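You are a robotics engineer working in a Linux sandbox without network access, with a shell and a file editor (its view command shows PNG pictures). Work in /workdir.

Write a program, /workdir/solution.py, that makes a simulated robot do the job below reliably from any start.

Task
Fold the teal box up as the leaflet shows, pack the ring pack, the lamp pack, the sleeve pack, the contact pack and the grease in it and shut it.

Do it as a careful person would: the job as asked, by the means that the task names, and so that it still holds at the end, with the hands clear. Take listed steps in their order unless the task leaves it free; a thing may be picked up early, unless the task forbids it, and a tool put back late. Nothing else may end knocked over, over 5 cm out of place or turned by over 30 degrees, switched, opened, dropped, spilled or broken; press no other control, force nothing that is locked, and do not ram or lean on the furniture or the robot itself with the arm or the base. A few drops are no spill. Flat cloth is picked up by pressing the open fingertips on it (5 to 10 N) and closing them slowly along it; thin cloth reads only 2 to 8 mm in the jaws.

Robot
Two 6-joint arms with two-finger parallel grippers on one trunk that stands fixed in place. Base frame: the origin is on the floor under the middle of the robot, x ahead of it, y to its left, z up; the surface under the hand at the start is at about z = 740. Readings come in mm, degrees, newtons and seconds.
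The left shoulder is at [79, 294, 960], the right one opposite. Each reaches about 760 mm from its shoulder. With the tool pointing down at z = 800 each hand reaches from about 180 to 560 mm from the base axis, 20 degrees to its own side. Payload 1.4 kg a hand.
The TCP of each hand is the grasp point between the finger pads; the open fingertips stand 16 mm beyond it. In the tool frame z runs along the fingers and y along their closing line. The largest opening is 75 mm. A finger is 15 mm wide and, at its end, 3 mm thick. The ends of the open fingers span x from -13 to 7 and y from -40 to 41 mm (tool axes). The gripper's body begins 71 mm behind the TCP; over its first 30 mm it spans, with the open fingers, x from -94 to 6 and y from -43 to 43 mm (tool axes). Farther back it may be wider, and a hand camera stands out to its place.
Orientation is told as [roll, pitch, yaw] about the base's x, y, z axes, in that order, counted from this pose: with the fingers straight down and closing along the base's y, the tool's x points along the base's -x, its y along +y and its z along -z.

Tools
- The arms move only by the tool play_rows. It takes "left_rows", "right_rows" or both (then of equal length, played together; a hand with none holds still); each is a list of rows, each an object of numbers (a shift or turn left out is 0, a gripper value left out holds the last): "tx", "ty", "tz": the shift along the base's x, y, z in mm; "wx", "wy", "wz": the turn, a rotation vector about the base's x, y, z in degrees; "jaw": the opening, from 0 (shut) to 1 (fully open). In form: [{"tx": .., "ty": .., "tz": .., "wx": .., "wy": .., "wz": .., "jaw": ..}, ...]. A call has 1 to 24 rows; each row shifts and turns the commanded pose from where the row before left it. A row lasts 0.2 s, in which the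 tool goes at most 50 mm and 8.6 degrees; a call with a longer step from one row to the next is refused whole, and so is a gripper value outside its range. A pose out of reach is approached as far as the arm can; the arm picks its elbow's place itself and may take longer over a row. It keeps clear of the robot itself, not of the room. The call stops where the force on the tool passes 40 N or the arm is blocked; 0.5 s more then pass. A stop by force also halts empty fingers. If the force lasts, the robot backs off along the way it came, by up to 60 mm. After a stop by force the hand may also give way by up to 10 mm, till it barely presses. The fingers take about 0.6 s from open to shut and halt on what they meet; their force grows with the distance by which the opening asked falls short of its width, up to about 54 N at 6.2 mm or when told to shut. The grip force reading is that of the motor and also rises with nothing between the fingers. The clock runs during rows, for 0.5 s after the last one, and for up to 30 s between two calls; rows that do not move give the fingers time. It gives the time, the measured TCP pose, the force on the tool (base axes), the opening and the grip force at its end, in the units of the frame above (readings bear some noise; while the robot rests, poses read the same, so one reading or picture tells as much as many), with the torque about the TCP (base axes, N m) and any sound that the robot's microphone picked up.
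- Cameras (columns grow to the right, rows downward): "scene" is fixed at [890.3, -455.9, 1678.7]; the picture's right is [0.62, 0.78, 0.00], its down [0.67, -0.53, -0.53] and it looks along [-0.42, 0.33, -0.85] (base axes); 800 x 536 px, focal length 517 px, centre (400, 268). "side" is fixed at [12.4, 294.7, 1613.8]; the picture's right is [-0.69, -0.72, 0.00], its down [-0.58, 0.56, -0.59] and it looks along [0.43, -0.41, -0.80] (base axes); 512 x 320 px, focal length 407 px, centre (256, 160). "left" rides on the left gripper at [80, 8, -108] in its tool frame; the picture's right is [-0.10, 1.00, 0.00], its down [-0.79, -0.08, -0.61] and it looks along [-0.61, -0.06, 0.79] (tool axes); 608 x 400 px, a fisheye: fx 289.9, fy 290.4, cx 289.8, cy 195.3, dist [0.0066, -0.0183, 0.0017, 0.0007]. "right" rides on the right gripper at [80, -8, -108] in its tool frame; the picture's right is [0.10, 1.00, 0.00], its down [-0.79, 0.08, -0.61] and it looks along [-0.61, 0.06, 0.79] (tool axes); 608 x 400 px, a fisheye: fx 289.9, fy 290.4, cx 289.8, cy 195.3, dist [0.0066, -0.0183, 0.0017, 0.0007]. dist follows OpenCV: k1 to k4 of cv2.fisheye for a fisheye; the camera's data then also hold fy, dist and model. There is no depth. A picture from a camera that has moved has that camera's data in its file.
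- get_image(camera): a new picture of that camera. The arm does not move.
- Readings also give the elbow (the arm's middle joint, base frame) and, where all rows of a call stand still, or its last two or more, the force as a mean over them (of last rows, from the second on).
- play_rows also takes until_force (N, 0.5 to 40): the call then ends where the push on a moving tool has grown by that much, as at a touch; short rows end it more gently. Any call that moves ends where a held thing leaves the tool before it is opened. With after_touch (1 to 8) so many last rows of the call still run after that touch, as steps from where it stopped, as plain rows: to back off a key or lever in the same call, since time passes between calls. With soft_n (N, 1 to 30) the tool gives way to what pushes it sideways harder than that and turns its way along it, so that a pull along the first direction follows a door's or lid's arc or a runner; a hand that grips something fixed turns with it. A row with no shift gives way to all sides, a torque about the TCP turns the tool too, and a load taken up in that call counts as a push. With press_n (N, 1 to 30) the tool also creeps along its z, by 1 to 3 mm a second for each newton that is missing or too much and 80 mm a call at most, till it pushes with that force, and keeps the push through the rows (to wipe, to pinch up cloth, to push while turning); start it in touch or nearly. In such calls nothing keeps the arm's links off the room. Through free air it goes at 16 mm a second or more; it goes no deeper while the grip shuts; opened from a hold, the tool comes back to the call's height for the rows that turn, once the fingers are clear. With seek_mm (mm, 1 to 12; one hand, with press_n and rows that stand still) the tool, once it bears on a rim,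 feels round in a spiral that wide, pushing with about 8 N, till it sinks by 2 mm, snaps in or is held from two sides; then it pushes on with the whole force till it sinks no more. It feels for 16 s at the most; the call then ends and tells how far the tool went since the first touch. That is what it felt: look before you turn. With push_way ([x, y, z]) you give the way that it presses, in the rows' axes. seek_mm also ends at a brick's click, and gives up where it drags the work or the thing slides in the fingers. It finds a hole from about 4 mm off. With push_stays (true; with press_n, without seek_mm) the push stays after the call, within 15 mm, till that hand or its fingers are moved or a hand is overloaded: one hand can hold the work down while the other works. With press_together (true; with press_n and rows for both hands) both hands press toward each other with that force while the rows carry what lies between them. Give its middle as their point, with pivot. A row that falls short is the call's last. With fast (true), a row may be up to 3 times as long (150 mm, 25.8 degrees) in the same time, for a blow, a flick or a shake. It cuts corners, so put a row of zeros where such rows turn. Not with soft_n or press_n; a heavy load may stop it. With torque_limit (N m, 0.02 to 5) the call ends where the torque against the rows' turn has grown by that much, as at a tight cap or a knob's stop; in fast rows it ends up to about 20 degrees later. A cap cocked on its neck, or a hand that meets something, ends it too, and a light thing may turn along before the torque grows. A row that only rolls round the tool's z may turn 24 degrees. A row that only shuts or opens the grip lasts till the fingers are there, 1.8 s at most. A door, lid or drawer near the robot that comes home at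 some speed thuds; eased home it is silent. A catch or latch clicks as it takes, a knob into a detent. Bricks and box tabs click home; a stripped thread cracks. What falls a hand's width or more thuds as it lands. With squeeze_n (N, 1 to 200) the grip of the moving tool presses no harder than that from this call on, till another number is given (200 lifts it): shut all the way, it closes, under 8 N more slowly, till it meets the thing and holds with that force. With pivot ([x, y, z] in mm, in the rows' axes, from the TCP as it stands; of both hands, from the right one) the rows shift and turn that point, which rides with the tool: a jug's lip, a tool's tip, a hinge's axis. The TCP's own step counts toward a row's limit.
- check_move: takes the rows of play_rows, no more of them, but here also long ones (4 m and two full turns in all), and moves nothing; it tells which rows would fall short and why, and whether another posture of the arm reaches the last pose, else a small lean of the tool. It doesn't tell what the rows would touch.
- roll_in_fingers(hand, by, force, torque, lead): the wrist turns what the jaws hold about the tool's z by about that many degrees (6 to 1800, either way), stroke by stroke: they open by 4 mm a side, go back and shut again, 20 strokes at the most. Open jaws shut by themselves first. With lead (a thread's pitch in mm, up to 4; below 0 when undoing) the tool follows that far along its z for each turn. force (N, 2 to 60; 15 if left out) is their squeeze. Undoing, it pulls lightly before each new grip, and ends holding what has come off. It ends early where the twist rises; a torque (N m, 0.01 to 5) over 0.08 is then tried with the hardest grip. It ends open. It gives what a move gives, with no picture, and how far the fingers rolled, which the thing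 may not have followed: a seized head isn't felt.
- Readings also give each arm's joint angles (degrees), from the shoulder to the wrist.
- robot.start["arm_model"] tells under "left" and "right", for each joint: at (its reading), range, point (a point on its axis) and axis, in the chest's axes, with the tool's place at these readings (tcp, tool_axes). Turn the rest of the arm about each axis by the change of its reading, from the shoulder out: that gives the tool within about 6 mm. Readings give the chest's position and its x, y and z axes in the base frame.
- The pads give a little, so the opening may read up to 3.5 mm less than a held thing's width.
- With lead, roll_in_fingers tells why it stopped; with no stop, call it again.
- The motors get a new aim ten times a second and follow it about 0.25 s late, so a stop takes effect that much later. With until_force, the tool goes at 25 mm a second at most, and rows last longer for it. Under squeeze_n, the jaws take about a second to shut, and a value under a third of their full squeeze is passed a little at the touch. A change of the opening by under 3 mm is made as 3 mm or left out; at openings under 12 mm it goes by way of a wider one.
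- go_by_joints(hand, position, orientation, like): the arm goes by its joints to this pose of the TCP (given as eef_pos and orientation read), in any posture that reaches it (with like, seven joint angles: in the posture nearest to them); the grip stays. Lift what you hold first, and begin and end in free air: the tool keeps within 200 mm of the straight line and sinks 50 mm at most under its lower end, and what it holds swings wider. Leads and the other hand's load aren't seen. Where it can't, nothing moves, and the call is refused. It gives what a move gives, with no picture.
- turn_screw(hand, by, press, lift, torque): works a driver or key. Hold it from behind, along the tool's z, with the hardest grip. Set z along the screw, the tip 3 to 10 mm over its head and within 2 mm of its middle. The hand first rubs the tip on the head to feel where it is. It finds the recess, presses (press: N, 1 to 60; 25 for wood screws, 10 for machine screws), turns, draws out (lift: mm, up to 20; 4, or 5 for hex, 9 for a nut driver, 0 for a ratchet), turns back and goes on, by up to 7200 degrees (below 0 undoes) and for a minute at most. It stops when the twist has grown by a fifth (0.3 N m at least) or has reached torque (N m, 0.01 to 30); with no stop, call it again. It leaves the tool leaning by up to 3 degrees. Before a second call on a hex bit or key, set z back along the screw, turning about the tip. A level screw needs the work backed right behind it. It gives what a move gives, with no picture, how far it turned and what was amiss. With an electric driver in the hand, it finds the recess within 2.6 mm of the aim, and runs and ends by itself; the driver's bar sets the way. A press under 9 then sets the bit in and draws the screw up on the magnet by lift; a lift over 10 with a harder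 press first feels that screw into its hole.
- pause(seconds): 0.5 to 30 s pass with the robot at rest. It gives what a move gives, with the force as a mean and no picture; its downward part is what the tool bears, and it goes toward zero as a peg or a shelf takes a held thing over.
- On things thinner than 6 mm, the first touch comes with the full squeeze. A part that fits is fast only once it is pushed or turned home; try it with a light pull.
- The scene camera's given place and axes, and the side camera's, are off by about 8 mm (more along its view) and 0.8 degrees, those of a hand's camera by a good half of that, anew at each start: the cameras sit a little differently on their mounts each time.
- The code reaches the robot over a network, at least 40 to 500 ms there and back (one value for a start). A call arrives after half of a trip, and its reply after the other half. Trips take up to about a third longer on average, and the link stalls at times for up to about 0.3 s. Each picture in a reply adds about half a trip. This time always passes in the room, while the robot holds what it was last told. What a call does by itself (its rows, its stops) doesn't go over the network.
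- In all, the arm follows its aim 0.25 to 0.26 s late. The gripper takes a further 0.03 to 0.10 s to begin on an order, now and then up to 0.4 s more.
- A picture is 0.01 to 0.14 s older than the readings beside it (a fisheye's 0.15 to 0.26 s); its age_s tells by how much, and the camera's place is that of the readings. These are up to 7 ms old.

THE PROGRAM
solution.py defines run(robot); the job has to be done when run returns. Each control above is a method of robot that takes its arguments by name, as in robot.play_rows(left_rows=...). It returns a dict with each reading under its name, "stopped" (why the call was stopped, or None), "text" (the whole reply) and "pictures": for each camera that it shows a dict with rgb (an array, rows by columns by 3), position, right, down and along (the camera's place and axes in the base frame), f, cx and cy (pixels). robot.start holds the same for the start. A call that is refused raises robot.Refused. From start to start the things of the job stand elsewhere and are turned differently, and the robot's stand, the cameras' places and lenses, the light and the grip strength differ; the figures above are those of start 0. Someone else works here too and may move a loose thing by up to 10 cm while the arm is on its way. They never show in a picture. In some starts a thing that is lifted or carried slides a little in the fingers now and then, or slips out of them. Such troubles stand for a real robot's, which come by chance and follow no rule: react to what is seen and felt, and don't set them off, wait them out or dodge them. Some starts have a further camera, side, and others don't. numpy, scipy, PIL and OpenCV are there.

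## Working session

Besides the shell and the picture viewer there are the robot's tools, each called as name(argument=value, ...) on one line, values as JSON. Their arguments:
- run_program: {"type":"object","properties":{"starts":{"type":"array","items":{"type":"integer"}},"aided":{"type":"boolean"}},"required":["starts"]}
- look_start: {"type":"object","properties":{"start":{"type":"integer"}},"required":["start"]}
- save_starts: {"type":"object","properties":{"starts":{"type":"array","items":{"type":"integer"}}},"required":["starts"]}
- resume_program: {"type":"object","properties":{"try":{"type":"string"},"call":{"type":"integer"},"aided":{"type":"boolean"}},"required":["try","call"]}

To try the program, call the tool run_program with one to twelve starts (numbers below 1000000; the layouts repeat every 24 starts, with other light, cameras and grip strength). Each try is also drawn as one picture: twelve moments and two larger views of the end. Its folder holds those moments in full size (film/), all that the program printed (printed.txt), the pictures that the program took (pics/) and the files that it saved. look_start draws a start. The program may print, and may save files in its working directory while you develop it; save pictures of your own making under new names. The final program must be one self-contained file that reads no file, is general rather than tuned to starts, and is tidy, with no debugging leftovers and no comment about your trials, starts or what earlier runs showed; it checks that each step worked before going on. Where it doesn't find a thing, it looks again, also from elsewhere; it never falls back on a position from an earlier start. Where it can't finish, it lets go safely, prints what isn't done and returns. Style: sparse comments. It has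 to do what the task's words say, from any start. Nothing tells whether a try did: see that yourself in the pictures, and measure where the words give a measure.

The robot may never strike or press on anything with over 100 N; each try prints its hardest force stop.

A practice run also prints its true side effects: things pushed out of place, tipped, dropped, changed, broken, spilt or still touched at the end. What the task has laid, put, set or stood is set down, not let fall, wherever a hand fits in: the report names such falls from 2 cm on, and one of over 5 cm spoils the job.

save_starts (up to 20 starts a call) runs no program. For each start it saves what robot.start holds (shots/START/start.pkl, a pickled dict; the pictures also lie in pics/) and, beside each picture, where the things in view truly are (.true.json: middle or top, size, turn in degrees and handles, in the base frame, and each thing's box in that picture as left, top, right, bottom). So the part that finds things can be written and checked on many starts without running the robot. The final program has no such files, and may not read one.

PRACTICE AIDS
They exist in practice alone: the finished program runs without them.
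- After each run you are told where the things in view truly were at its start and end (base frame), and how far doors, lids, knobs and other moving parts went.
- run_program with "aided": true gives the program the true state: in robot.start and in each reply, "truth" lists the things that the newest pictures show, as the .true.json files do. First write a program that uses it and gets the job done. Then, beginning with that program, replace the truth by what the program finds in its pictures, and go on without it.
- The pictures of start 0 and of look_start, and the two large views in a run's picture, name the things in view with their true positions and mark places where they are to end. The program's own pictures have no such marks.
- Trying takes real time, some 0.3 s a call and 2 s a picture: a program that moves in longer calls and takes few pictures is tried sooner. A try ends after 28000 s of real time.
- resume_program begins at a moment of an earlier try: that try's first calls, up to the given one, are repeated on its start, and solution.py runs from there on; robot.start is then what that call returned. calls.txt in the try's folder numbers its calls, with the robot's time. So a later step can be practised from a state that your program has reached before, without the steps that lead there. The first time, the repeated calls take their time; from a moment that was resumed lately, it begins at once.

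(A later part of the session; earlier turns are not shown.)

```bash
cd /workdir && cat src/a_core.py src/b_model.py
```

```text
import cv2
import numpy as np
from scipy import ndimage
from scipy.optimize import least_squares
from scipy.spatial import cKDTree
from scipy.spatial.transform import Rotation

TABLE = 740.0
X, Y, Z = np.eye(3)
HANDS = ("left", "right")


class Trouble(Exception):
    """A step did not work."""


# ---------------------------------------------------------------- geometry

def vec(*a):
    return np.array(a, float)


def unit(v):
    return v / (np.linalg.norm(v) + 1e-12)


def turn(axis, deg):
    x, y, z = axis
    K = np.array([[0, -z, y], [z, 0, -x], [-y, x, 0]])
    a = np.radians(deg)
    return np.eye(3) + np.sin(a) * K + (1 - np.cos(a)) * K @ K


def rotvec(v):
    return turn(unit(v), np.linalg.norm(v))


def logrot(R):
    return Rotation.from_matrix(R).as_rotvec(degrees=True)


def heading(deg):
    return turn(Z, deg) @ X


def bearing(v):
    return np.degrees(np.arctan2(v[1], v[0]))


def wrap(deg):
    return (deg + 180) % 360 - 180


def tool(body, tilt=0, toward=0):
    """Fingers down, the gripper's body toward one bearing, the tips tilted toward another."""
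    return turn(heading(toward - 90), tilt) @ turn(Z, body) @ np.diag([-1.0, 1, -1])


# ---------------------------------------------------------------- arms

TIP = vec(0, 0, 16)
STIFFNESS = vec(80, 80, 80, 10, 10, 10)   # N m / rad
BENDING = vec(0, .07, .08, .4, .45, 0)    # degrees / N m that the readings miss
MOST_GIVE = 100.0                         # mm; much more counts as a blocked arm
REST = vec(0, 0, 90, 0, 90, 0)
ALONG, WALL = heading(102), -672.0        # the arms keep to the left of this plane


class Arm:
    """Kinematics of one arm. errors: joint offsets, shift, camera shift, camera turn."""

    def __init__(self, name):
        self.name = name
        self.sign = s = 1 if name == "right" else -1
        self.base = vec(60, -300 * s, 960)
        self.points = self.base + [[0, 0, 0], [20, 0, 0], [20, 0, 264], [265, 0, 324], [339, 0, 324], [339, 0, 324]]
        self.axes = np.array([Z * s, Y, Y, Y, -Z * s, X * s])
        self.errors = np.zeros(15)
        self.q = self.aim = None
        self.lag = np.zeros(6)

    def chain(self, q):
        R, t, P, A = np.eye(3), np.zeros(3), [], []
        for point, axis, angle in zip(self.points, self.axes, q - REST):
            P.append(R @ point + t)
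            A.append(R @ axis)
            R = R @ turn(axis, angle)
            t = P[-1] - R @ point
        return R @ (self.base + [505.3, 0, 280]) + t, R @ turn(Y, 90), np.array(P), np.array(A)

    def fk(self, q):
        return self.chain(q)[:2]

    def ik(self, p, R):
        """Joint angles, and the room that is left to the nearest limit."""
        x, _, z = R.T
        wrist = p - 166.3 * z - 44 * x
        out = heading(bearing(wrist - self.base))
        pitch = np.arctan2(-z[2], z @ out)
        up = out * np.sin(pitch) + Z * np.cos(pitch)
        J = wrist - self.base - 74 * (out * np.cos(pitch) - Z * np.sin(pitch)) - 20 * out
        span = np.linalg.norm(J)
        a, b, d = 264, 252.2, min(span, 515)
        q2 = 90 - np.degrees(np.arctan2(J[2], J @ out) + np.arccos((a * a + d * d - b * b) / (2 * a * d)))
        q3 = 193.76 - np.degrees(np.arccos((a * a + b * b - d * d) / (2 * a * b)))
        q4 = np.degrees(pitch) - q2 - q3 + 90
        side = self.sign * np.degrees(np.arcsin(z @ np.cross(Z, out)))
        q6 = self.sign * np.degrees(np.arctan2(x @ np.cross(up, z), -x @ up))
        room = min((510 - span) / 2, 88 - abs(q4), 75 - abs(side), 118 - abs(q6), 165 - q3,
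                   (p[0] + R[0] @ [80, 0, -108] - 190) / 3, (p[0] + R[0] @ [-94, 0, -90] - 165) / 3,
                   (wrist[0] - 180) / 3, (J[0] + 20 * out[0] - 132) / 2,
                   (min((wrist + 110 * up) @ ALONG, wrist @ ALONG - 20) - WALL - 40) / 3)
        return vec(self.sign * bearing(out), q2, q3, q4, 90 - side, q6), room

    def sag(self, q):
        p, R, P, A = self.chain(q)
        loads = ((P[1:3].mean(0), 1.2, 1), (P[2:4].mean(0), 1.0, 2), (P[4], .5, 3), (p + R @ [-44, 0, -110], 1.0, 5))
        torque = sum(np.cross(at - P, -9.81e-3 * kg * Z) * (np.arange(6) <= last)[:, None] for at, kg, last in loads)
        return BENDING * (torque * A).sum(1)

    def shift(self, errors):
        q = vec(0, 20, 90, 70, 90, 0)
        return errors[6:9] + self.fk(q)[0] - self.fk(q + np.r_[0, 0, 0, errors[3:6]])[0]

    def true_pose(self, q, errors=None):
        errors = self.errors if errors is None else errors
        p, R = self.fk(q + errors[:6] + self.sag(q))
        return p + self.shift(errors), R

    def command(self, point, R, at=TIP, force=None):
        """Joint aim that puts the tool's point `at` on `point` while it pushes with `force`."""
        q = self.ik(point - R @ at - self.shift(self.errors), R)[0] - self.errors[:6]
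        q = q - self.sag(q) + self.lag
        if force is not None:
            p, R, P, A = self.chain(q)
            give = np.degrees(np.cross(A, p + R @ at - P) @ force / 1000 / STIFFNESS)
            q = q + give * min(1, MOST_GIVE / (np.linalg.norm(self.fk(q + give)[0] - p) + 1e-9))
        return q


class Way:
    """A waypoint: where the tool's point `at` goes, its axes, the opening in mm and the push."""

    def __init__(self, point=None, R=None, jaw=None, force=None, at=None):
        self.point, self.R, self.jaw, self.force, self.at = point, R, jaw, force, at


class Motion:
    """Moves the hands along waypoints that are given in a frame on the table."""

    def __init__(self, robot):
        self.robot = robot
        self.arms = {h: Arm(h) for h in HANDS}
        self.origin, self.axes = vec(0, 0, TABLE), np.eye(3)
        self.read, self.clicks = {}, 0
        self.take(robot.start)
        self.want = {}
        for h in HANDS:
            self.resync(h)

    def take(self, reply):
        self.read.update(reply)
        for h, arm in self.arms.items():
            if h + "_eef_pos" in reply:
                R = Rotation.from_euler("xyz", reply[h + "_orientation"], degrees=True).as_matrix() @ tool(0)
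                arm.q = arm.ik(vec(*reply[h + "_eef_pos"]), R)[0]
        return reply

    def call(self, name, **args):
        reply = getattr(self.robot, name)(**args)
        self.clicks += reply["text"].count("click")
        return self.take(reply)

    def resync(self, h):
        arm = self.arms[h]
        arm.aim, arm.lag = arm.fk(arm.q), np.zeros(6)
        p, R = arm.true_pose(arm.q)
        self.want[h] = Way(p + R @ TIP, R, at=TIP)

    def trim(self, h):
        """Makes up for what the joints trail by, as long as the hand goes on the same way."""
        arm = self.arms[h]
        arm.lag = np.clip(arm.ik(*arm.aim)[0] - arm.q, -2.5, 2.5)

    def world(self, p):
        return self.origin + self.axes @ p

    def local(self, p):
        return (p - self.origin) @ self.axes

    def tip(self, h, at=TIP):
        p, R = self.arms[h].true_pose(self.arms[h].q)
        return self.local(p + R @ at)

    def resolve(self, h, way):
        """Fills what the waypoint leaves out from the one before, and gives the joint aim."""
        last = self.want[h]
        at = last.at if way.at is None else way.at
        point = last.point + last.R @ (at - last.at) if way.point is None else self.world(way.point)
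        R = last.R if way.R is None else self.axes @ way.R
        force = None if way.force is None else self.axes @ way.force
        self.want[h] = Way(point, R, way.jaw, force, at)
        return self.arms[h].command(point, R, at, force)

    def go(self, step=45, **hands):
        """Straight lines, at most `step` mm a row."""
        paths = {}
        for h in HANDS:
            p, R = self.arms[h].aim
            for way in hands.pop(h, ()):
                p1, R1 = self.arms[h].fk(self.resolve(h, way))
                w = logrot(R1 @ R.T)
                n = int(max(np.linalg.norm(p1 - p) / step, np.linalg.norm(w) / 8)) + 1
                paths.setdefault(h, []).extend(
                    (p + (p1 - p) * k / n, rotvec(w * k / n) @ R, way.jaw) for k in range(1, n + 1))
                p, R = p1, R1
        self.play(paths, **hands)

    def fly(self, **hands):
        """Through free air, by the joints."""
        paths = {}
        for h, ways in hands.items():
            arm = self.arms[h]
            q, arm.lag = arm.ik(*arm.aim)[0], np.zeros(6)
            for way in ways:
                q1 = self.resolve(h, way)
                for n in range(1, 80):
                    poses = [arm.fk(q + (q1 - q) * k / n) for k in range(n + 1)]
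                    if all(np.linalg.norm(a[0] - b[0]) < 48 and np.trace(a[1] @ b[1].T) > 2.9785
                           for a, b in zip(poses, poses[1:])):
                        break
                paths.setdefault(h, []).extend((*pose, way.jaw) for pose in poses[1:])
                q = q1
        self.play(paths)

    def play(self, paths, **options):
        for first in range(0, max(map(len, paths.values())), 24):
            parts = {h: path[first:first + 24] for h, path in paths.items() if len(path) > first}
            args = {}
            for h, part in parts.items():
                arm, rows = self.arms[h], []
                for p, R, jaw in part:
                    step = np.r_[p - arm.aim[0], logrot(R @ arm.aim[1].T)]
                    rows.append(dict(zip(("tx", "ty", "tz", "wx", "wy", "wz"), np.round(step, 4).tolist())))
                    if jaw is not None:
                        rows[-1]["jaw"] = float(np.clip(jaw / 75, 0, 1))
                    arm.aim = p, R
                args[h + "_rows"] = rows + [{"tx": 0.0}] * (max(map(len, parts.values())) - len(rows))
            reply = self.call("play_rows", **args, **options)
            if reply["stopped"] or "out of reach" in reply["text"]:
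                for h in parts:
                    self.resync(h)
                raise Trouble(reply["stopped"] or "a pose was out of reach")
# ---------------------------------------------------------------- the box and the goods
# Box frame: origin under the middle of the base, x to the near side, y to the lid.

def mirrored(half):
    return half + [(-x, y) for x, y in half[::-1]]


END = {1: "near", -1: "far"}
PANELS = {  # parent, a point of the crease, bearing away from the crease, outline
    "base": (None, (0, 0), 0, mirrored([(101.5, -86.8), (101.5, 86.4)])),
    "front": ("base", (0, -86.8), 270, mirrored([(102, -86.8), (102, -139.7)])),
    "rim": ("front", (0, -139.7), 270, mirrored([(98.5, -139.7), (98.5, -146.5)])),
    "inner": ("rim", (0, -146.5), 270,
              mirrored([(98.5, -146.5), (96, -198.5), (74, -198.5), (72, -201.5), (41, -201.5), (39, -198.5)])),
    "back": ("base", (0, 86.4), 90, mirrored([(102, 86.4), (102, 139.2)])),
    "lid": ("back", (0, 139.2), 90, mirrored([(97.1, 139.2), (97.1, 303)])),
    "flap": ("lid", (0, 303), 90, mirrored([(92, 303), (81, 350)])),
}
for s, end in END.items():
    PANELS[end + " side"] = ("base", (101.5 * s, 0), 90 - 90 * s,
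                             [(x * s, y) for x, y in ((101.5, -84), (155, -84), (155, 84), (101.5, 84))])
    PANELS[end + " wing"] = ("lid", (97.1 * s, 240), 90 - 90 * s, [
        (x * s, y) for x, y in ((97.1, 146), (110, 151), (122, 162), (133, 178), (143, 198), (143, 281), (97.1, 297))])
    for t, which in ((-1, " front ear"), (1, " back ear")):
        PANELS[end + which] = (end + " side", (124 * s, 83 * t), 90 * t, [
            (x * s, y * t) for x, y in ((105, 83), (105, 143.5), (143, 143.5), (153.5, 123), (153.5, 83))])
NAMES = list(PANELS)
CARD = 3.0

GOODS = {  # length, width, height, hue, place in the box
    "ring pack": (66, 48, 20, 214, (-38, 40)),
    "grease": (49, 49, 21, 139, (38, 42)),
    "sleeve pack": (60, 36, 20, 3, (-56, -29)),
    "contact pack": (64, 32, 18, 268, (57, -28)),
    "lamp pack": (66, 40, 22, 47, (1, -28)),
}


def crease(name):
    _, point, out, _ = PANELS[name]
    return vec(*point, CARD / 2), out


class Blank:
    """Points round the edge of each panel, and where they go as the creases turn."""

    def __init__(self):
        self.parent = [NAMES.index(PANELS[n][0] or n) for n in NAMES]
        self.pivot = np.array([crease(n)[0] for n in NAMES])
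        self.axis = np.array([heading(crease(n)[1] - 90) for n in NAMES])
        self.carries = np.eye(len(NAMES), dtype=bool)
        rings = []
        for k, name in enumerate(NAMES):
            self.carries[k] |= self.carries[self.parent[k]]
            corners = np.array([(x, y, CARD / 2) for x, y in PANELS[name][3]])
            rings.append(np.concatenate([np.linspace(a, b, int(np.linalg.norm(b - a) / 7) + 1, endpoint=False)
                                         for a, b in zip(corners, np.roll(corners, -1, 0))]))
        self.points = np.concatenate(rings)
        self.panel = np.repeat(np.arange(len(rings)), [len(r) for r in rings])
        self.rings = [np.flatnonzero(self.panel == k) for k in range(len(rings))]
        self.after = np.concatenate([np.roll(r, -1) for r in self.rings])
        self.before = np.concatenate([np.roll(r, 1) for r in self.rings])

    def fold(self, origin, axes, angles):
        """The points, and each panel's axes and pivot. angles[0] belongs to the base and is idle."""
        R, t = [axes], [origin]
        for k in range(1, len(NAMES)):
            j = self.parent[k]
            R.append(R[j] @ turn(self.axis[k], angles[k]))
            t.append(t[j] + (R[j] - R[k]) @ self.pivot[k])
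        R, t = np.array(R), np.array(t)
        return (np.einsum("nij,nj->ni", R[self.panel], self.points) + t[self.panel], R,
                np.einsum("nij,nj->ni", R, self.pivot) + t)


BLANK = Blank()
```

```bash
cd /workdir && cat src/c_vision.py src/d_hands.py
```

```text
# ---------------------------------------------------------------- pictures

def sample(image, uv):
    return ndimage.map_coordinates(image, [uv[..., 1], uv[..., 0]], order=1, mode="nearest")


class View:
    """A picture, sorted into card and background. A camera's pose is (place, axes as columns)."""

    def __init__(self, picture, hand=None, arm=None):
        self.picture, self.hand = picture, hand
        self.pose = vec(*picture["position"]), np.array([picture[k] for k in ("right", "down", "along")], float).T
        if hand:
            self.q = arm.q
            p, R = arm.fk(arm.q)
            self.mount = (self.pose[0] - p) @ R, R.T @ self.pose[1]
        self.rgb = cv2.GaussianBlur(picture["rgb"].astype(np.float32), (0, 0), .8)
        self.hue, self.sat, self.val = cv2.split(cv2.cvtColor(self.rgb, cv2.COLOR_RGB2HSV))
        beige = (self.hue > 15) & (self.hue < 80) & (self.sat > .04) & (self.sat < .5)
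        bright = self.val[beige & (self.val > 90)]
        self.light = np.median(bright) if bright.size else 150
        self.ground = beige & (self.val > .38 * self.light)
        self.teal = (abs(self.hue - 180) < 19) & (self.sat > .33) & (self.val > .1 * self.light)
        self.vote = (self.teal * 1.0 - self.ground)[::2, ::2].astype(np.float32)

    def project(self, P, pose):
        c, k = (P - pose[0]) @ pose[1], self.picture
        if k.get("model") == "fisheye":
            r = np.hypot(c[..., 0], c[..., 1]) + 1e-9
            angle = np.arctan2(r, c[..., 2])
            scale = angle * np.polyval([*k["dist"][::-1], 1], np.minimum(angle, 1.4) ** 2) / r
        else:
            scale = 1 / np.maximum(c[..., 2], 20)
        return c[..., :2] * scale[..., None] * (k["f"], k.get("fy", k["f"])) + (k["cx"], k["cy"])

    def onto(self, uv, pose, z):
        """Where the pixel's ray meets a level plane."""
        k = self.picture
        xy = (uv - (k["cx"], k["cy"])) / (k["f"], k.get("fy", k["f"]))
        r = np.hypot(*xy) + 1e-9
        ray = pose[1] @ np.r_[xy, r / np.tan(r) if k.get("model") == "fisheye" else 1]
        return pose[0] + ray * (z - pose[0][2]) / min(ray[2], -.02)

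    def inside(self, uv, margin=2):
        return ((uv > margin) & (uv < np.array(self.val.shape[::-1]) - 1 - margin)).all(-1)

    def edges(self):
        """Points where card borders on background, with the outward normals."""
        mask = self.teal.astype(np.uint8)
        loops = [c[:, 0] for c in cv2.findContours(mask, cv2.RETR_LIST, cv2.CHAIN_APPROX_NONE)[0] if len(c) > 40]
        uv = np.concatenate(loops + [np.zeros((1, 2))]).astype(float)
        gy, gx = np.gradient(cv2.GaussianBlur(mask.astype(np.float32), (0, 0), 1.5))
        normal = -np.stack([sample(gx, uv), sample(gy, uv)], 1)
        normal /= np.linalg.norm(normal, axis=1)[:, None] + 1e-9
        steps = np.arange(-3.5, 3.6, .5)
        red = sample(self.rgb[..., 0], uv[:, None] + normal[:, None] * steps[:, None])
        rise = np.clip((red - red[:, :1]) / np.maximum(red[:, -1:] - red[:, :1], 1), 0, 1)
        good = (red[:, -1] > red[:, 0] + 15) & (sample(self.ground * 1.0, uv + 4 * normal) > .5) & self.inside(uv, 4)
        offset = 3.5 - (rise[:, 1:] + rise[:, :-1]).sum(1) / 4
        return (uv + normal * offset[:, None])[good], normal[good]

    def cover(self, uv, shrink=1):
        mask = np.zeros(self.teal[::shrink, ::shrink].shape, np.uint8)
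        corners = np.round(uv * 4 / shrink).astype(np.int32)
        for ring in BLANK.rings:
            cv2.fillPoly(mask, [corners[ring]], 1, shift=2)
        return mask

    def overlap(self, P, pose):
        return float(self.vote.ravel() @ self.cover(self.project(P, pose), 2).ravel())

    def outline(self, P, R, pose):
        """The blank's silhouette: indices of its points, their places on the card's face and outward normals."""
        uv = self.project(P, pose)
        along = uv[BLANK.after] - uv[BLANK.before]
        normal = along[:, ::-1] * (1, -1) / (np.linalg.norm(along, axis=1)[:, None] + 1e-9)
        mask = self.cover(uv)
        ahead, behind = (sample(mask, uv + normal * d) > 0 for d in (2.5, -2.5))
        index = np.flatnonzero((ahead != behind) & self.inside(uv, 5))
        normal = normal[index] * np.where(ahead[index], -1, 1)[:, None]
        half = R[BLANK.panel[index], :, 2] * CARD / 2
        outward = np.sign(((self.project(P[index] + half, pose) - uv[index]) * normal).sum(1))
        return index, P[index] + half * outward[:, None], normal

    def spot(self, name, pose, z):
        """Places (misfit, x, y, yaw) where one of the goods may lie at height z."""
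        length, width, height, hue, _ = GOODS[name]
        off = abs(wrap(self.hue - hue))
        mask = (off < 17) & (self.sat > (.58 if name == "lamp pack" else .36)) & (self.val > .16 * self.light)
        mask = cv2.medianBlur(mask.astype(np.uint8), 3)
        count, labels, stats, _ = cv2.connectedComponentsWithStats(cv2.dilate(mask, np.ones((7, 7), np.uint8)))
        ways = np.array([heading(a)[:2] for a in range(0, 360, 15)])
        if length == width:
            body = np.array([heading(a) * width / 2 + Z * h for a in range(0, 360, 15) for h in (height - 6, height)])
        else:
            body = np.array([(x * length, y * width, h) for x in (-.5, .5) for y in (-.5, .5) for h in (1, height)])
        found = []
        for k in np.argsort(-stats[1:, 4])[:4] + 1:
            uv = np.argwhere((labels == k) & (mask > 0))[:, ::-1]
            middle = self.onto(uv.mean(0), pose, z + height * .8)
            scale = np.linalg.norm(middle - pose[0]) / self.picture["f"]
            if not .12 < len(uv) * scale ** 2 / (length * width) < 2:
                continue
            reach = (uv @ ways.T).max(0) + 1

            def misfit(x):
                P = body @ turn(Z, x[2]).T + (x[0], x[1], z)
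                return ((self.project(P, pose) @ ways.T).max(0) - reach) * scale

            fits = [least_squares(misfit, (*middle[:2], yaw), loss="soft_l1", max_nfev=12)
                    for yaw in ((0,) if length == width else (0, 60, 120))]
            best = min(fits, key=lambda f: f.cost)
            found.append((float(np.sqrt(np.mean(best.fun ** 2))), *best.x))
        return sorted(found)


# ---------------------------------------------------------------- keeping track

ARM_DOUBT = [.4, .7, .7, 4, 1.3, 2.8, 3, 3, 3, 4, 3, 4, .4, .4, .4]
SLOT = {"left": slice(0, 15), "right": slice(15, 30)}
BOX, SHAKE, LIFT, BENDS = slice(30, 33), slice(33, 39), slice(39, 42), slice(42, None)


class Eyes(Motion):
    """Fits the blank's outline to each picture. One Kalman filter holds both arms' errors and the box's place."""

    def __init__(self, robot):
        super().__init__(robot)
        self.state = np.zeros(33)
        self.cov = np.diag(np.square(ARM_DOUBT * 2 + [300, 300, 90]))
        self.angles = dict.fromkeys(NAMES, 0.0)
        self.doubt = dict.fromkeys(NAMES, .7)

    def view(self, h):
        return View(self.call("get_image", camera=h)["pictures"][h], h, self.arms[h])

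    def camera(self, view, state=None):
        state = self.state if state is None else state
        if not view.hand:
            return view.pose
        errors = state[SLOT[view.hand]]
        p, R = self.arms[view.hand].true_pose(view.q, errors)
        return p + R @ (view.mount[0] + errors[9:12]), R @ rotvec(errors[12:]) @ view.mount[1]

    def put(self, x, y, yaw):
        self.state[BOX] = x, y, yaw
        self.origin, self.axes = vec(x, y, TABLE), turn(Z, yaw)

    def unsure(self, mm):
        self.cov[BOX, BOX] += np.diag([mm, mm, mm / 2.5]) ** 2

    def expect(self, name, angle, doubt):
        self.angles[name], self.doubt[name] = angle, doubt

    @staticmethod
    def folded(x):
        z, roll, pitch = x[LIFT]
        return BLANK.fold(vec(x[30], x[31], TABLE + z), turn(Z, x[32]) @ rotvec(vec(roll, pitch, 0)), x[BENDS])

    def search(self, view, x, spread):
        """Moves and folds the blank, one number at a time, till it covers what is teal."""
        pose, x, start = self.camera(view, x), x.copy(), x.copy()
        free = [k for k in range(30, len(x)) if (k < 33 and spread[k] > 1) or (k >= 42 and spread[k] > 9)]

        def score(x):
            return view.overlap(self.folded(x)[0], pose) - 6 * np.sum(((x - start)[free] / spread[free]) ** 2)

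        best = score(x)
        for share in (1, .5, .25):
            for _ in range(8):
                before = best
                for k in free:
                    for step in np.array((1, -1) if k < 33 else (1, -1, 2, -2)) * share * min(spread[k], 12 if k == 32 else 40):
                        trial = x.copy()
                        trial[k] += step
                        if (value := score(trial)) > best:
                            best, x = value, trial
                if best == before:
                    break
        return x, best

    def fit(self, view, rough=False):
        """Takes in one picture. False, and nothing is changed, if the outline doesn't fit."""
        shake = [.8] * 3 + [.2] * 3 if view.hand else [9] * 3 + [.9] * 3
        lift = [.3, .1, .1] if max(self.angles.values()) < 40 else [1.5, .8, .8]
        prior = np.r_[self.state, np.zeros(9), [self.angles[n] for n in NAMES]]
        spread = np.r_[np.sqrt(np.diag(self.cov)), shake, lift, [self.doubt[n] for n in NAMES]]
        weight = np.diag(spread ** -2.0)
        weight[:33, :33] = np.linalg.inv(self.cov)
        x = self.search(view, prior, spread)[0]
        uv, normal = view.edges()
        if len(uv) < 60:
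            return False
        tree = cKDTree(np.c_[uv, normal * 12])
        twist = np.zeros((6, len(x)))
        twist[:, SHAKE] = np.eye(6)
        for turn_no, scale in enumerate((30, 20, 14, 10) * rough + (8, 6, 5, 4, 3, 2, 2, 1.5, 1.5, 1.2)):
            place, axes = self.camera(view, x)
            if view.hand and turn_no % 5 == 0:
                for k in range(len(x))[SLOT[view.hand]]:
                    p, R = self.camera(view, x + .2 * (np.arange(len(x)) == k))
                    twist[:, k] = np.r_[p - place, logrot(R @ axes.T)] / .2
            pose = place + x[SHAKE][:3], rotvec(x[SHAKE][3:]) @ axes
            P, R, pivots = self.folded(x)
            index, P, n = view.outline(P, R, pose)
            at = view.project(P, pose)
            apart, nearest = tree.query(np.c_[at, n * 12])
            miss = ((at - uv[nearest]) * n).sum(1)
            trust = (apart < 3 * scale + 4) / (1 + (miss / scale) ** 2) ** 2
            g = np.stack([((view.project(P + e * .1, pose) - at) * n).sum(1) / .1 for e in (X, Y, Z)], 1)
            lever = np.radians(np.cross(P - vec(x[30], x[31], TABLE), g))
            J = -np.c_[g, np.radians(np.cross(P - pose[0], g))] @ twist
            J[:, BOX], J[:, LIFT] = np.c_[g[:, :2], lever[:, 2]], np.c_[g[:, 2], (lever @ R[0])[:, :2]]
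            hinge = np.einsum("kij,kj->ki", R, BLANK.axis)
            J[:, BENDS] = np.radians(np.cross(P, g) @ hinge.T - g @ np.cross(hinge, pivots).T) * BLANK.carries[BLANK.panel[index]]
            J[:, BENDS.start] = 0
            w = trust / max(.7, scale / 3) ** 2 / max(1, trust.sum() / 50)
            H = weight + J.T @ (J * w[:, None])
            x = x - np.linalg.solve(H, J.T @ (w * miss) + weight @ (x - prior))
        outside, inside = (sample(view.vote, (at + n * d) / 2) for d in (5, -5))
        matched = (apart < 7) & (abs(miss) < 2.5)
        against = ~matched & ((outside > .5) | (inside < -.5))
        self.quality = matched.sum(), against.sum()
        if matched.sum() < 25 or against.sum() > .6 * matched.sum():
            return False
        cov = np.linalg.inv(H)
        self.state, self.cov = x[:33], cov[:33, :33]
        self.put(*x[BOX])
        for h, arm in self.arms.items():
            arm.errors = self.state[SLOT[h]].copy()
        for name, angle, variance in zip(NAMES, x[BENDS], np.diag(cov)[BENDS]):
            self.expect(name, angle, min(self.doubt[name], 3 * np.sqrt(variance) + 2))
        return True

    def discover(self, view):
        """Looks for the flat blank anywhere in the picture."""
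        count, _, stats, middles = cv2.connectedComponentsWithStats(view.teal.astype(np.uint8))
        if count < 2:
            return False
        middle = view.onto(middles[1 + np.argmax(stats[1:, 4])], self.camera(view), TABLE)
        x, spread = np.r_[self.state, np.zeros(9 + len(NAMES))], np.zeros(42 + len(NAMES))
        spread[BOX] = 40
        tries = []
        for yaw in range(0, 360, 30):
            x[BOX] = *(middle - 70 * heading(yaw + 90))[:2], yaw
            tries.append(self.search(view, x, spread))
        self.put(*max(tries, key=lambda t: t[1])[0][BOX])
        return self.fit(view, rough=True)
# ---------------------------------------------------------------- small moves

HULL = np.array([(x, y, -71) for x in (-94, 6) for y in (-43, 43)] + [(102, y, z) for y in (-26, 26) for z in (-90, -130)])


def finger(side, jaw):
    return TIP + Y * side * jaw / 2


def astride(out, body, roll, pitch):
    """Jaws closing along bearing `out`; roll lifts the outer finger, pitch leans along the crease."""
    return turn(heading(out - 90), roll) @ tool(out + body, pitch, out + 90)


def landing(p):
    return [Way(p + Z * 14), Way(p + Z * 7), Way(p + Z), Way(p - Z * 4)]


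class Hands(Eyes):
    def radial(self, h, p):
        d = (self.world(p) - self.arms[h].base) @ self.axes
        return bearing(d), np.hypot(d[0], d[1])

    def lean(self, h, p):
        a, r = self.radial(h, p)
        return tool(a, np.clip((r - 350) / 6.5, -8, 42), a)

    def ease(self, h, way):
        """Room of a waypoint to the joints' limits and to the table."""
        arm, R, p = self.arms[h], self.axes @ way.R, self.world(way.point)
        aim = arm.fk(arm.command(p, R, way.at, None if way.force is None else self.axes @ way.force))
        tcp = p - R @ way.at
        return min(arm.ik(*aim)[1], arm.ik(tcp, R)[1] - 3, (HULL @ R[2]).min() + tcp[2] - TABLE - 12)

    def easiest(self, h, options, points):
        """Of (cost, tool axes) pairs, the axes that best reach all the points."""
        best = -np.inf, None
        for cost, R in sorted(options, key=lambda o: o[0]):
            if 9 - cost > best[0]:
                score = min(9, *(self.ease(h, Way(p, R, at=TIP)) for p in points)) - cost
                best = max(best, (score, R), key=lambda b: b[0])
        return best[1]

    def placed(self, p, R, jaw=None):
        """A waypoint given in the robot's frame."""
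        return Way(self.local(p), self.axes.T @ R, jaw, at=TIP)

    def park(self, *hands):
        self.fly(**{h: [self.placed(vec(330, -330 * self.arms[h].sign, 920), tool(20 * self.arms[h].sign))] for h in hands})

    def opening(self, h):
        return self.read[h + "_opening"]

    def shut_jaws(self, h, force=200):
        self.go(**{h: [Way(jaw=0)] * 6}, squeeze_n=force)
        self.arms[h].lag = np.zeros(6)
        return self.opening(h)

    def hold(self, h, p, R, press):
        self.fly(**{h: [Way(p + Z * 85, R, 0, at=TIP)]})
        self.go(**{h: landing(p) + [Way(p, force=-Z * press)]}, step=20)

    def rise(self, *hands, to=105):
        self.go(**{h: [Way(), Way(self.tip(h) * [1, 1, 0] + Z * max(to, self.tip(h)[2]), at=TIP)] for h in hands}, step=35)

    def urge(self, h, way, u, extra=0, within=2.5, most=35):
        """Aims beyond the waypoint, along u, till the soft arm has got there."""
        for _ in range(4):
            self.go(**{h: [Way(way.point + u * extra, way.R, way.jaw, way.force, way.at)]}, step=10)
            short = (way.point - self.tip(h, self.want[h].at)) @ u
            if short < within or extra == most:
                break
            extra = min(extra + short * 1.1, most)
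        return extra

    def look(self, h, moved=0):
        self.unsure(moved)
        return self.fit(self.view(h), rough=moved > 15)

    def offset(self, x, y, yaw):
        return self.local(vec(x, y, TABLE)), wrap(yaw - self.state[BOX][2])
```

```bash
cd /workdir && cat src_old_ctx9/f_fold.py dev/e1.py dev/e2.py
```

```text
# ---------------------------------------------------------------- folding

HULL = np.array([(x, y, -71) for x in (-94, 6) for y in (-43, 43)] + [(102, y, z) for y in (-26, 26) for z in (-90, -130)])
SIDES = {1: "right side", -1: "left side"}


def finger(side, jaw):
    return TIP + Y * side * jaw / 2


def landing(p, R=None):
    return [Way(p + Z * 14, R), Way(p + Z * 7), Way(p + Z), Way(p - Z * 4)]


def astride(out, body, roll, pitch):
    """Jaws closing along bearing `out`; roll lifts the outer finger, pitch leans along the crease."""
    return turn(heading(out - 90), roll) @ tool(out + body, pitch, out + 90)


class Folder(Motion):
    def go(self, **args):
        if not self.move(**args):
            raise Trouble("a move was stopped")

    def radial(self, h, p):
        d = (self.world(p) - self.arms[h].base) @ self.axes
        return bearing(d), np.hypot(d[0], d[1])

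    def lean(self, h, p, body=0):
        a, r = self.radial(h, p)
        return tool(a + body, np.clip((r - 350) / 6.5, -8, 42), a)

    def ease(self, h, way):
        """Room of a waypoint to the joints' limits and to the table."""
        arm, R, p = self.arms[h], self.axes @ way.R, self.world(way.point)
        aim = arm.fk(arm.command(p, R, way.at, None if way.force is None else self.axes @ way.force))
        tcp = p - R @ way.at
        return min(arm.ik(*aim)[1], arm.ik(tcp, R)[1] - 3, (HULL @ R[2]).min() + tcp[2] - TABLE - 12)

    def park(self, *hands):
        self.fly(**{h: [Way(self.local(vec(330, -330 * self.arms[h].sign, 920)),
                            self.axes.T @ tool(20 * self.arms[h].sign), at=TIP)] for h in hands})

    def offset(self, goal, yaw):
        return self.local(vec(*goal, TABLE)), wrap(yaw - bearing(self.axes[:, 0]))

    def drag(self, points, shift, spin, press=9, gain=1.25):
        """Slides the flat blank under the fingertips."""
        n = int(np.linalg.norm(shift) / 20 + abs(spin) / 5) + 2
        self.fly(**{h: [Way(p + Z * 50, self.lean(h, p), 0, at=TIP)] for h, p in points.items()})
        ways = {}
        for h, p in points.items():
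            P = [turn(Z, spin * gain * k / n) @ p + shift * gain * k / n for k in range(n + 1)]
            ways[h] = landing(p) + [Way(p, force=-Z * press)]
            ways[h] += [Way(b, self.lean(h, b), force=unit(b - a) * (.4 * press + 1.5) - Z * press) for a, b in zip(P, P[1:])]
            ways[h] += [Way(force=-Z * press), Way(), Way(P[-1] + Z * 25), Way(P[-1] + Z * 70)]
        self.go(**ways)

    def plan_crease(self, h, hinges, out, first, most):
        """The place along the crease, the hand's turn and its lean that leave the arm most room."""
        best = (-np.inf,)
        for hinge in hinges:
            for body in (90, -90):
                def room(pitch, *stages):
                    return min(15, *(self.ease(h, Way(hinge - heading(out) * gap, astride(out, body, roll, pitch), None,
                                                      -Z * press, finger(np.sign(body), jaw)))
                                     for roll, gap, jaw, press in stages)) - .4 * abs(pitch)
                low = max((room(p, (first, 12, 75, 0), (15, 25, 70, 18)), p) for p in range(-24, 25, 4))
                high = max((min(room(p, (top, 20, 55, 11), (top, 0, 3, 3)), 0) - .1 * abs(p - low[1]) + (top - 58) * .6, p, top)
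                           for p in range(-16, 17, 4) for top in (most, most - 8, most - 16))
                best = max(best, (low[0] + high[0], tuple(hinge), body, low[1], high[1], high[2]))
        return best

    def crease(self, h, hinges, out, length, overhang=False, most=58):
        """One pass of folding a flap with one hand. True once the flap has been laid right over.

        One fingertip holds the panel down while the other takes the edge up. A flap that
        already stands steep enough is closed on instead, and turned by its faces."""
        first = -15 if overhang else -8
        _, hinge, body, low, high, top = self.plan_crease(h, hinges, out, first, most)
        u, side = heading(out), np.sign(body)

        def R(roll):
            return astride(out, body, roll, np.interp(roll, (15, top), (low, high)))

        def way(roll, span, jaw, press):
            return Way(pin, R(roll), jaw, -(Z + u * self.push) * press, finger(side, span))

        p = hinge + u * (length + 9) - Z * (9 if overhang else 1.5)
        self.fly(**{h: [Way(p + Z * 85, R(first), 75, at=finger(-side, 75))]})
        down = [Way(p + Z * 14), Way(p)] if overhang else landing(p)
        self.go(**{h: down + [Way(p - u * k, force=-Z * 3 * (not overhang) - u * 2) for k in (0, 6, 12, 17)]})
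        pin = self.tip(h, finger(side, 75)) * [1, 1, 0] + Z * 3
        start = first if overhang else -4
        self.go(**{h: [way(start, 75, 75, 6), way(start, 75, 75, self.N)]}, step=25)
        self.go(**{h: [way(start, 72, 0, self.N)] * 5}, squeeze_n=self.S)
        span = self.read[h + "_opening"]
        if span > 45:
            rolls = np.linspace(start, top, self.rows)[1:]
            self.move(**{h: [way(a, np.interp(a, (start, top), (span, span - 14)), 0, np.interp(a, (15, top), (self.N, 11)))
                             for a in rolls]})
            self.go(**{h: [way(top, w, 75, 3) for w in np.linspace(self.read[h + "_opening"], 75, 4)[1:]]
                       + [Way(pin + Z * 25), Way(pin + Z * 70, R(20))]})
            return False
        pin = self.tip(h) * [1, 1, 0] + Z * 3
        self.go(**{h: [way(0, 0, 0, 3)] * 5}, squeeze_n=30)
        pin = self.tip(h) * [1, 1, 0] + Z * 3
        self.go(**{h: [way(a, 0, 0, 4) for a in np.linspace(0, top + 4, 10)[1:]]})
        self.go(**{h: [way(a, 0, 0, 2) for a in np.linspace(top, 0, 9)] + [Way(pin, jaw=30), Way(), Way(pin + Z * 90)]})
        return True

    def carry(self, h, grips, goal, yaw):
        """Takes the box by a standing wall and slides it to a new place. grips: (point, bearing of the wall's normal)."""
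        shift, spin = self.offset(goal, yaw)

        def track(p, out, body, pitch, n):
            return [Way(turn(Z, spin * k) @ p + shift * k, astride(out + spin * k, body, 0, pitch), at=TIP)
                    for k in np.linspace(0, 1, n)]

        _, p, *posture = max((min(15, *(self.ease(h, w) for w in track(p, out, body, pitch, 3))) - .3 * abs(pitch), tuple(p), out, body, pitch)
                             for p, out in grips for body in (90, -90) for pitch in range(-24, 25, 6))
        ways = track(vec(*p), *posture, int(np.linalg.norm(shift) / 25 + abs(spin) / 5) + 3)
        self.fly(**{h: [Way(ways[0].point + Z * 70, ways[0].R, 50, at=TIP)]})
        self.go(**{h: ways[:1]})
        self.go(**{h: [Way(jaw=0)] * 5}, squeeze_n=40)
        self.go(**{h: ways + [Way(), Way(), Way(jaw=35), Way(), Way(), Way(ways[-1].point + Z * 80)]})

    def hold(self, h, p, R, press=20):
        self.fly(**{h: [Way(p + Z * 80, R, 0, at=TIP)]})
        self.go(**{h: landing(p) + [Way(p, force=-Z * press)]}, step=20)

    def stroke(self, hinge, out, length, start, end, body, pitch, preload=5.5):
        """Waypoints for the pad of one open finger that takes a flap's edge up and lays the flap over."""
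        u, at = heading(out), finger(-np.sign(body), 75)
        R = astride(out, body, -5, pitch)
        ways = []
        for a in np.arange(start, end + 1, 5.0):
            c, s = np.cos(np.radians(a)), np.sin(np.radians(a))
            if a <= 85:
                z = np.clip(length * (s - np.sin(np.radians(start))), 0, 29)
                p, force = u * (length * c + 1.5 * s) + Z * z, -u * preload + Z * np.interp(a, (0, 15, 45, 70), (0, 1.5, 1, 0))
            else:
                normal = Z * c - u * s
                p, force = (u * c + Z * s) * 28 - normal * 1.5, normal * 5
            ways.append(Way(hinge + p - Z * 1.5 * (a <= 85), R, 75, force, at))
        return ways
PSI={1:11,-1:-4}

def ew(s,ramp,a,e,jaw=None,back=0,r=33,d=39):
    T=turn(X,-ramp); S=turn(Y,-s*a); E=turn(X,-e); O=vec(0,139,1.5)
    R=T@S@E@turn(Z,-s*PSI[s])@np.array([-s*X,s*Z,Y]).T
    p=O+T@(vec(s*101.5,-222,0)+S@E@vec(s*r,-d,0))
    return Way(p-R[:,2]*back,R,jaw,at=TIP)
def ear(g,s,ramp=22):
    w=ew(s,0,0,28,30,48); g.fly(left=[Way(w.point+Z*30,w.R,30,at=TIP)])
    g.go(left=[ew(s,0,0,28,30,b) for b in(52,32)],step=12); g.trim('left')
    g.go(left=[ew(s,0,0,28,30,b) for b in(28,0)],step=10)
    g.go(left=[Way(jaw=0)]*4,squeeze_n=200); g.arms['left'].lag*=0
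    g.go(left=[ew(s,ramp*k,0,28*(1-k)) for k in (.3,.6,1)]+[ew(s,ramp,a,0) for a in range(15,136,15)],step=30)
    g.go(left=[ew(s,ramp,a,0) for a in (145,152,158)]+[Way()]*15)
    g.go(left=[ew(s,ramp,a,0) for a in (140,115,84)]+[Way(jaw=22)]*3+[ew(s,ramp,84,0,22,35)])
    g.go(left=[Way(g.tip('left')+Z*50)])
def pusher(g,h,p):
    a,r=g.radial(h,p); return tool(a,np.clip((r-350)/6.5,16,42),a)
def sweep_ear(g,h,s,t,top=150,r=36,z=9):
    O=vec(s*101.5,t*83,z); W=[]
    for a in range(0,top+1,15):
        c,n=np.cos(np.radians(a)),np.sin(np.radians(a)); u=vec(-s*n,t*c,0); m=vec(s*c,t*n,0)
        W.append(Way(O+u*r+m*5,force=-m*1.5))
    p=O+vec(s*42,t*r,0); R=pusher(g,h,O)
    g.fly(**{h:[Way(p+Z*85,R,0,at=TIP)]})
    g.go(**{h:[Way(p+Z*10),Way(p)]+W+[Way()]*4},step=20)
    q=O+vec(-s*52,-t*8,0)
    g.go(**{h:[Way(q),Way(q+vec(-s*22,0,0)),Way(q+vec(-s*22,0,80))]},step=25)
def cracks(g):
    g.S,g.N,g.push,g.rows=8,20,.1,10
    for s in (-1,1):
        g.true_frame(); print(g.plan_crease('right',[vec(s*124,-83,0)],270,-8,50)); g.crease('right',[vec(s*124,-83,0)],270,60.5,most=50)
def fric(g,roll=-6,H=15):
    e=vec(0,-198.5,0); R=astride(270,-90,roll,-6); at=finger(1,40)
    g.fly(left=[Way(e-Y*12+Z*80,R,40,at=at)])
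    g.go(left=landing(e-Y*12)+[Way(e-Y*12,force=-Z*8),Way(e,force=-Z*8+Y*7)],step=12)
    g.go(left=[Way(e,force=-Z*8+Y*H)],right=[Way(force=-Z*24-Y*6)],step=12)
    P=[(0,0,H),(0,5,H),(0,10,H),(1,16,H),(2,22,H),(3,28,H),(7,38,13),(15,48,10),(25,58,8),(38,66,6),(52,72,5),(66,76,4),(76,78,4)]
    g.go(left=[Way(e+Y*y+Z*z,astride(270,-90,roll-y*.08,-6-y*.1),force=Y*f) for y,z,f in P],right=[Way(force=-Z*24-Y*6)]*6+[Way(force=-Z*24)])
    g.go(left=[Way(e+Y*40+Z*60),Way(e+Z*35),Way(e-Y*50+Z*35)])
    return g.now('front wall')>12

def vee(g,top=58):
    O=vec(0,139,0); R=lambda el:astride(270,-90,el-90,0)
    g.fly(left=[Way(vec(0,-235,35),R(30),0,at=TIP)])
    g.go(left=[Way(vec(0,-200,10)),Way(vec(0,-170,6)),Way(vec(0,-170,25)),Way(vec(0,-168,48)),Way(vec(0,-130,35))],step=15)
    tip=lambda a:O+turn(X,-a)@vec(0,-262,0)
    g.go(left=[Way(tip(a),R(max(30,a-20))) for a in np.linspace(10,top,10)]+[Way()]*3)
    g.go(left=[Way(tip(a),R(max(30,a-20))) for a in np.linspace(top,10,7)]+[Way(tip(10)-Y*110+Z*30),Way(tip(10)-Y*110+Z*70)])
def slant(g,h,p,toward,tilt=40,ways=None):
    best=max((min(12,*(g.ease(h,Way(q,tool(a,t,a),at=TIP)) for q in p))-.15*abs(a-toward)-.2*abs(t-tilt),a,t) for a in range(toward-70,toward+71,10) for t in (tilt-8,tilt,tilt+6))
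    print('slant',best); return tool(best[1],best[2],best[1])
def sweep_ear(g,h,s,t,top=150,r=40,z=16):
    O=vec(s*101.5,t*83,z); W=[]
    for a in range(0,top+1,15):
        c,n=np.cos(np.radians(a)),np.sin(np.radians(a)); u=vec(-s*n,t*c,0); m=vec(s*c,t*n,0)
        W.append(Way(O+u*r+m*5,force=-m*1.5))
    p=O+vec(s*42,t*r,0); q=O+vec(-s*56,-t*8,0); R=slant(g,h,[p,W[-1].point,q],180+t*90)
    g.fly(**{h:[Way(p+Z*75,R,0,at=TIP)]})
    g.go(**{h:[Way(p+Z*10),Way(p)]+W+[Way()]*4},step=20)
    g.go(**{h:[Way(q),Way(q+vec(-s*20,0,0)),Way(q+vec(-s*20,0,80))]},step=25)
def chain(F,H,r=35):
    u=lambda a:vec(0,-np.cos(np.radians(a)),np.sin(np.radians(a))); n=u(F+H+90)
    return vec(0,-86.8,1.5)+u(F)*52.9+u(F+min(H,90))*6.8+u(F+H)*r-n*1.5,n
def roll_over(g,x=10):
    R=lambda roll,pitch=0:astride(270,-90,roll,pitch); A=lambda jaw:finger(-1,jaw); X0=X*x
    g.fly(left=[Way(vec(x,-240,45),R(-58),0,at=TIP)])
    g.go(left=[Way(vec(x,-205,17)),Way(vec(x,-168,12))],step=15)
    W=[]
    for F,H,roll,pitch,jaw,f in [(0,37,-58,0,0,1),(12,37,-55,0,0,2),(25,38,-50,0,0,2),(38,40,-45,-2,0,2),(50,42,-40,-5,0,2),(62,45,-34,-8,15,2),(75,48,-28,-11,35,2.5),(87,52,-22,-14,55,3),(90,62,-18,-16,62,3.5)]:
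        p,n=chain(F,H); W.append(Way(p+X0,R(roll,pitch),jaw,n*f,A(jaw)))
    g.go(left=W,step=15); W=[]
    for H,roll in [(75,-15),(90,-12),(105,-10),(120,-8),(135,-6)]:
        p,n=chain(90,H,38); jaw=p[1]+92; W.append(Way(p+X0,R(roll,-22),jaw,n*4,A(jaw)))
    g.go(left=W+[Way(force=n*4)]*2,step=12); W=[]
    for H in (150,165):
        p,n=chain(90,H,40); jaw=p[1]+91; W.append(Way(p+X0,R(-4,-22),jaw,-Z*2,A(jaw)))
    g.go(left=W+[Way()]*2,step=8)
    g.go(left=[Way(vec(x,-83,14),jaw=0,at=TIP)]*5,squeeze_n=200)
    g.go(left=[Way(jaw=50)]*5)
def hold_base(g,press=24):
    p=vec(0,62,3); g.hold('right',p,tool(200,24,235),press)
def prise(g,x=25):
    p=vec(102,15,28); R=astride(0,90,0,-8); O=vec(-60,330,0); T=rotvec(unit(vec(-1,-.3,0))*4.5)
    g.fly(right=[Way(p+vec(12,0,70),R,45,at=TIP)]); g.go(right=[Way(p)],step=20)
    g.go(right=[Way(jaw=0)]*4,squeeze_n=200)
    g.go(right=[Way(O+T@(p-O),T@R)],step=8)
    L=lambda roll:astride(270,-90,roll,0)
    g.fly(left=[Way(vec(x,-240,45),L(-58),0,at=TIP)])
    g.go(left=[Way(vec(x,-215,12)),Way(vec(x,-180,10))],step=15)
    g.go(right=[Way(p,R),Way(force=-Z*10)],left=[Way(vec(x,-178,20))],step=8)
    W=[]
    for F,roll in [(20,-56),(30,-52),(40,-48),(50,-44),(58,-40)]:
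        q,n=chain(F,8,30); W.append(Way(q+X*x,L(roll),0,n*1.5))
    g.go(left=W,step=15)
    g.go(left=[Way(chain(20,0,40)[0]+X*x,L(-52)),Way(vec(x,-240,45))],right=[Way(),Way(jaw=35),Way(),Way(),Way(p+vec(10,0,70))],step=25)
def roll_over(g,x=10):
    R=lambda roll,pitch=0:astride(270,-90,roll,pitch); A=lambda jaw:finger(-1,jaw); X0=X*x
    g.fly(left=[Way(vec(x,-230,35),R(-55),0,at=TIP)])
    g.go(left=[Way(vec(x,-205,20)),Way(vec(x,-170,18))],step=15)
    W=[]
    for F,H,roll,pitch,jaw,f in [(25,5,-55,0,0,1.5),(38,8,-50,0,0,1.5),(50,10,-45,-2,0,1.5),(62,12,-40,-5,0,1.5),(75,14,-34,-8,0,1.5),(87,18,-28,-11,15,2),(90,32,-24,-14,30,3),(90,46,-21,-15,45,3.5),(90,60,-18,-16,58,3.5)]:
        p,n=chain(F,H); W.append(Way(p+X0,R(roll,pitch),jaw,n*f,A(jaw)))
    g.go(left=W,step=15); W=[]
    for H,roll in [(75,-15),(90,-12),(105,-10),(120,-8),(135,-6)]:
        p,n=chain(90,H,38); jaw=p[1]+92; W.append(Way(p+X0,R(roll,-22),jaw,n*4,A(jaw)))
    g.go(left=W[:2]); g.go(left=W[2:]+[Way(force=n*4)]*2,step=12); W=[]
    for H in (150,165):
        p,n=chain(90,H,40); jaw=p[1]+91; W.append(Way(p+X0,R(-4,-22),jaw,-Z*2,A(jaw)))
    g.go(left=W+[Way()]*2,step=8)
    g.go(left=[Way(vec(x,-83,16),jaw=0,at=TIP)]*5,squeeze_n=200)
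    g.go(left=[Way(jaw=50)]*5)
def ear(g,s,ramp=22,top=170):
    bend=lambda a:-np.interp(a,(128,150,160,170,180),(0,12,19,26,30))
    w=ew(s,0,0,28,30,48); g.fly(left=[Way(w.point+Z*30,w.R,30,at=TIP)])
    g.go(left=[ew(s,0,0,28,30,b) for b in(52,32)],step=12); g.trim('left')
    g.go(left=[ew(s,0,0,28,30,b) for b in(28,0)],step=10)
    g.go(left=[Way(jaw=0)]*4,squeeze_n=200); g.arms['left'].lag*=0
    if g.read['left_opening']<1.2 and not g.quiet: raise Trouble('missed')
    g.go(left=[ew(s,ramp*k,0,28*(1-k)) for k in (.3,.6,1)]+[ew(s,ramp,a,0) for a in range(15,121,15)],step=30)
    g.go(left=[ew(s,ramp,a,bend(a)) for a in np.linspace(130,top,7)]+[Way()]*15)
    g.go(left=[ew(s,ramp,a,bend(a)) for a in (155,140,128,92)]+[Way(jaw=22)]*3+[ew(s,ramp,92,0,22,35)])
    g.go(left=[Way(g.tip('left')+Z*50)])
def cracks(g):
    g.S,g.N,g.push,g.rows=8,20,.1,10
    for s in (-1,1):
        for k in range(3):
            g.true_frame(); g.crease('right',[vec(s*124,-83,0)],270,60.5,most=50)
            if g.now(SIDES[s][:-4]+'front ear')>12: break
def roll2(g,x=10):
    R=lambda roll,pitch=0:astride(270,-90,roll,pitch); A=lambda jaw:finger(-1,jaw); X0=X*x
    W=[]
    for F,H,roll,pitch,jaw,f in [(40,25,-45,-2,0,0),(52,32,-40,-5,0,0),(62,42,-33,-8,10,1),(71,52,-26,-12,35,1.5),(78,62,-20,-15,58,2),(83,75,-15,-20,58,2.5),(86,90,-12,-22,50,3)]:
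        p,n=chain(F,H,38); W.append(Way(p+X0,R(roll,pitch),jaw,n*f,A(jaw)))
    g.go(left=[Way(chain(70,30)[0]+X0,R(-25,-12),20,at=A(20))]+W[:1],step=20)
    g.go(left=W[1:5],step=15); g.go(left=W[5:],step=15); W=[]
    for H,roll in [(105,-10),(120,-8),(135,-6)]:
        p,n=chain(88,H,38); jaw=p[1]+92; W.append(Way(p+X0,R(roll,-22),jaw,n*4,A(jaw)))
    g.go(left=W+[Way(force=n*4)]*2,step=12); W=[]
    for H in (150,165):
        p,n=chain(90,H,40); jaw=p[1]+91; W.append(Way(p+X0,R(-4,-22),jaw,-Z*2,A(jaw)))
    g.go(left=W+[Way()]*2,step=8)
    g.go(left=[Way(vec(x,-83,16),jaw=0,at=TIP)]*5,squeeze_n=200)
    g.go(left=[Way(jaw=50)]*5)
def side_grip(sig,y=35,r=28,pitch=-20):
    S=turn(Y,90-sig); return Way(vec(101.5,y,1.5)+S@Z*r,S@astride(0,-90,0,pitch),at=TIP)
def front(g,x=22,press=16):
    w=side_grip(76); O=vec(-60,330,0); T=rotvec(unit(vec(-1,-.3,0))*4.5)
    g.fly(right=[Way(w.point-w.R[:,2]*70,w.R,45,at=TIP)]); g.go(right=[w],step=20)
    g.go(right=[Way(jaw=0)]*4,squeeze_n=200)
    g.go(right=[Way(O+T@(w.point-O),T@w.R)],step=8)
    R=lambda roll,pitch=0:astride(270,-90,roll,pitch); A=lambda jaw:finger(-1,jaw); X0=X*x
    g.fly(left=[Way(vec(x,-240,45),R(-58),0,at=TIP)])
    g.go(left=[Way(vec(x,-215,12)),Way(vec(x,-180,10))],step=15)
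    g.go(right=[w,Way(force=-Z*press)],left=[Way(vec(x,-178,20))],step=8)
    g.true_frame()
    def ways(rows,r=33):
        return [Way(chain(F,H,r)[0]+X0,R(roll,pitch),jaw,chain(F,H)[1]*f,A(jaw)) for F,H,roll,pitch,jaw,f in rows]
    g.go(left=ways([(20,8,-56,0,0,1.5),(30,8,-52,0,0,1.5),(40,8,-48,0,0,1.5),(50,10,-44,-2,0,1.5),(62,12,-40,-5,0,1.5),(74,14,-34,-8,0,1.5)]),step=15)
    u=side_grip(92); u.force=-Z*press; g.go(right=[u,Way(force=u.force)],step=8)
    g.go(left=ways([(87,18,-28,-11,15,2),(90,32,-24,-14,30,3),(90,46,-21,-15,45,3.5),(90,60,-18,-16,58,3.5)],36),step=15); W=[]
    for H,roll in [(75,-15),(90,-12),(105,-10),(120,-8),(135,-6)]:
        p,n=chain(90,H,38); jaw=p[1]+92; W.append(Way(p+X0,R(roll,-24),jaw,n*4,A(jaw)))
    g.go(left=W[:2]); g.go(left=W[2:]+[Way(force=n*4)]*2,step=12); W=[]
    for H in (150,165):
        p,n=chain(90,H,40); jaw=p[1]+91; W.append(Way(p+X0,R(-5,-24),jaw,-Z*2,A(jaw)))
    g.go(left=W+[Way()]*2,step=8)
    g.go(left=[Way(vec(x,-83,16),jaw=0,at=TIP)]*5,squeeze_n=200)
    g.go(left=[Way(jaw=50)]*5)
```

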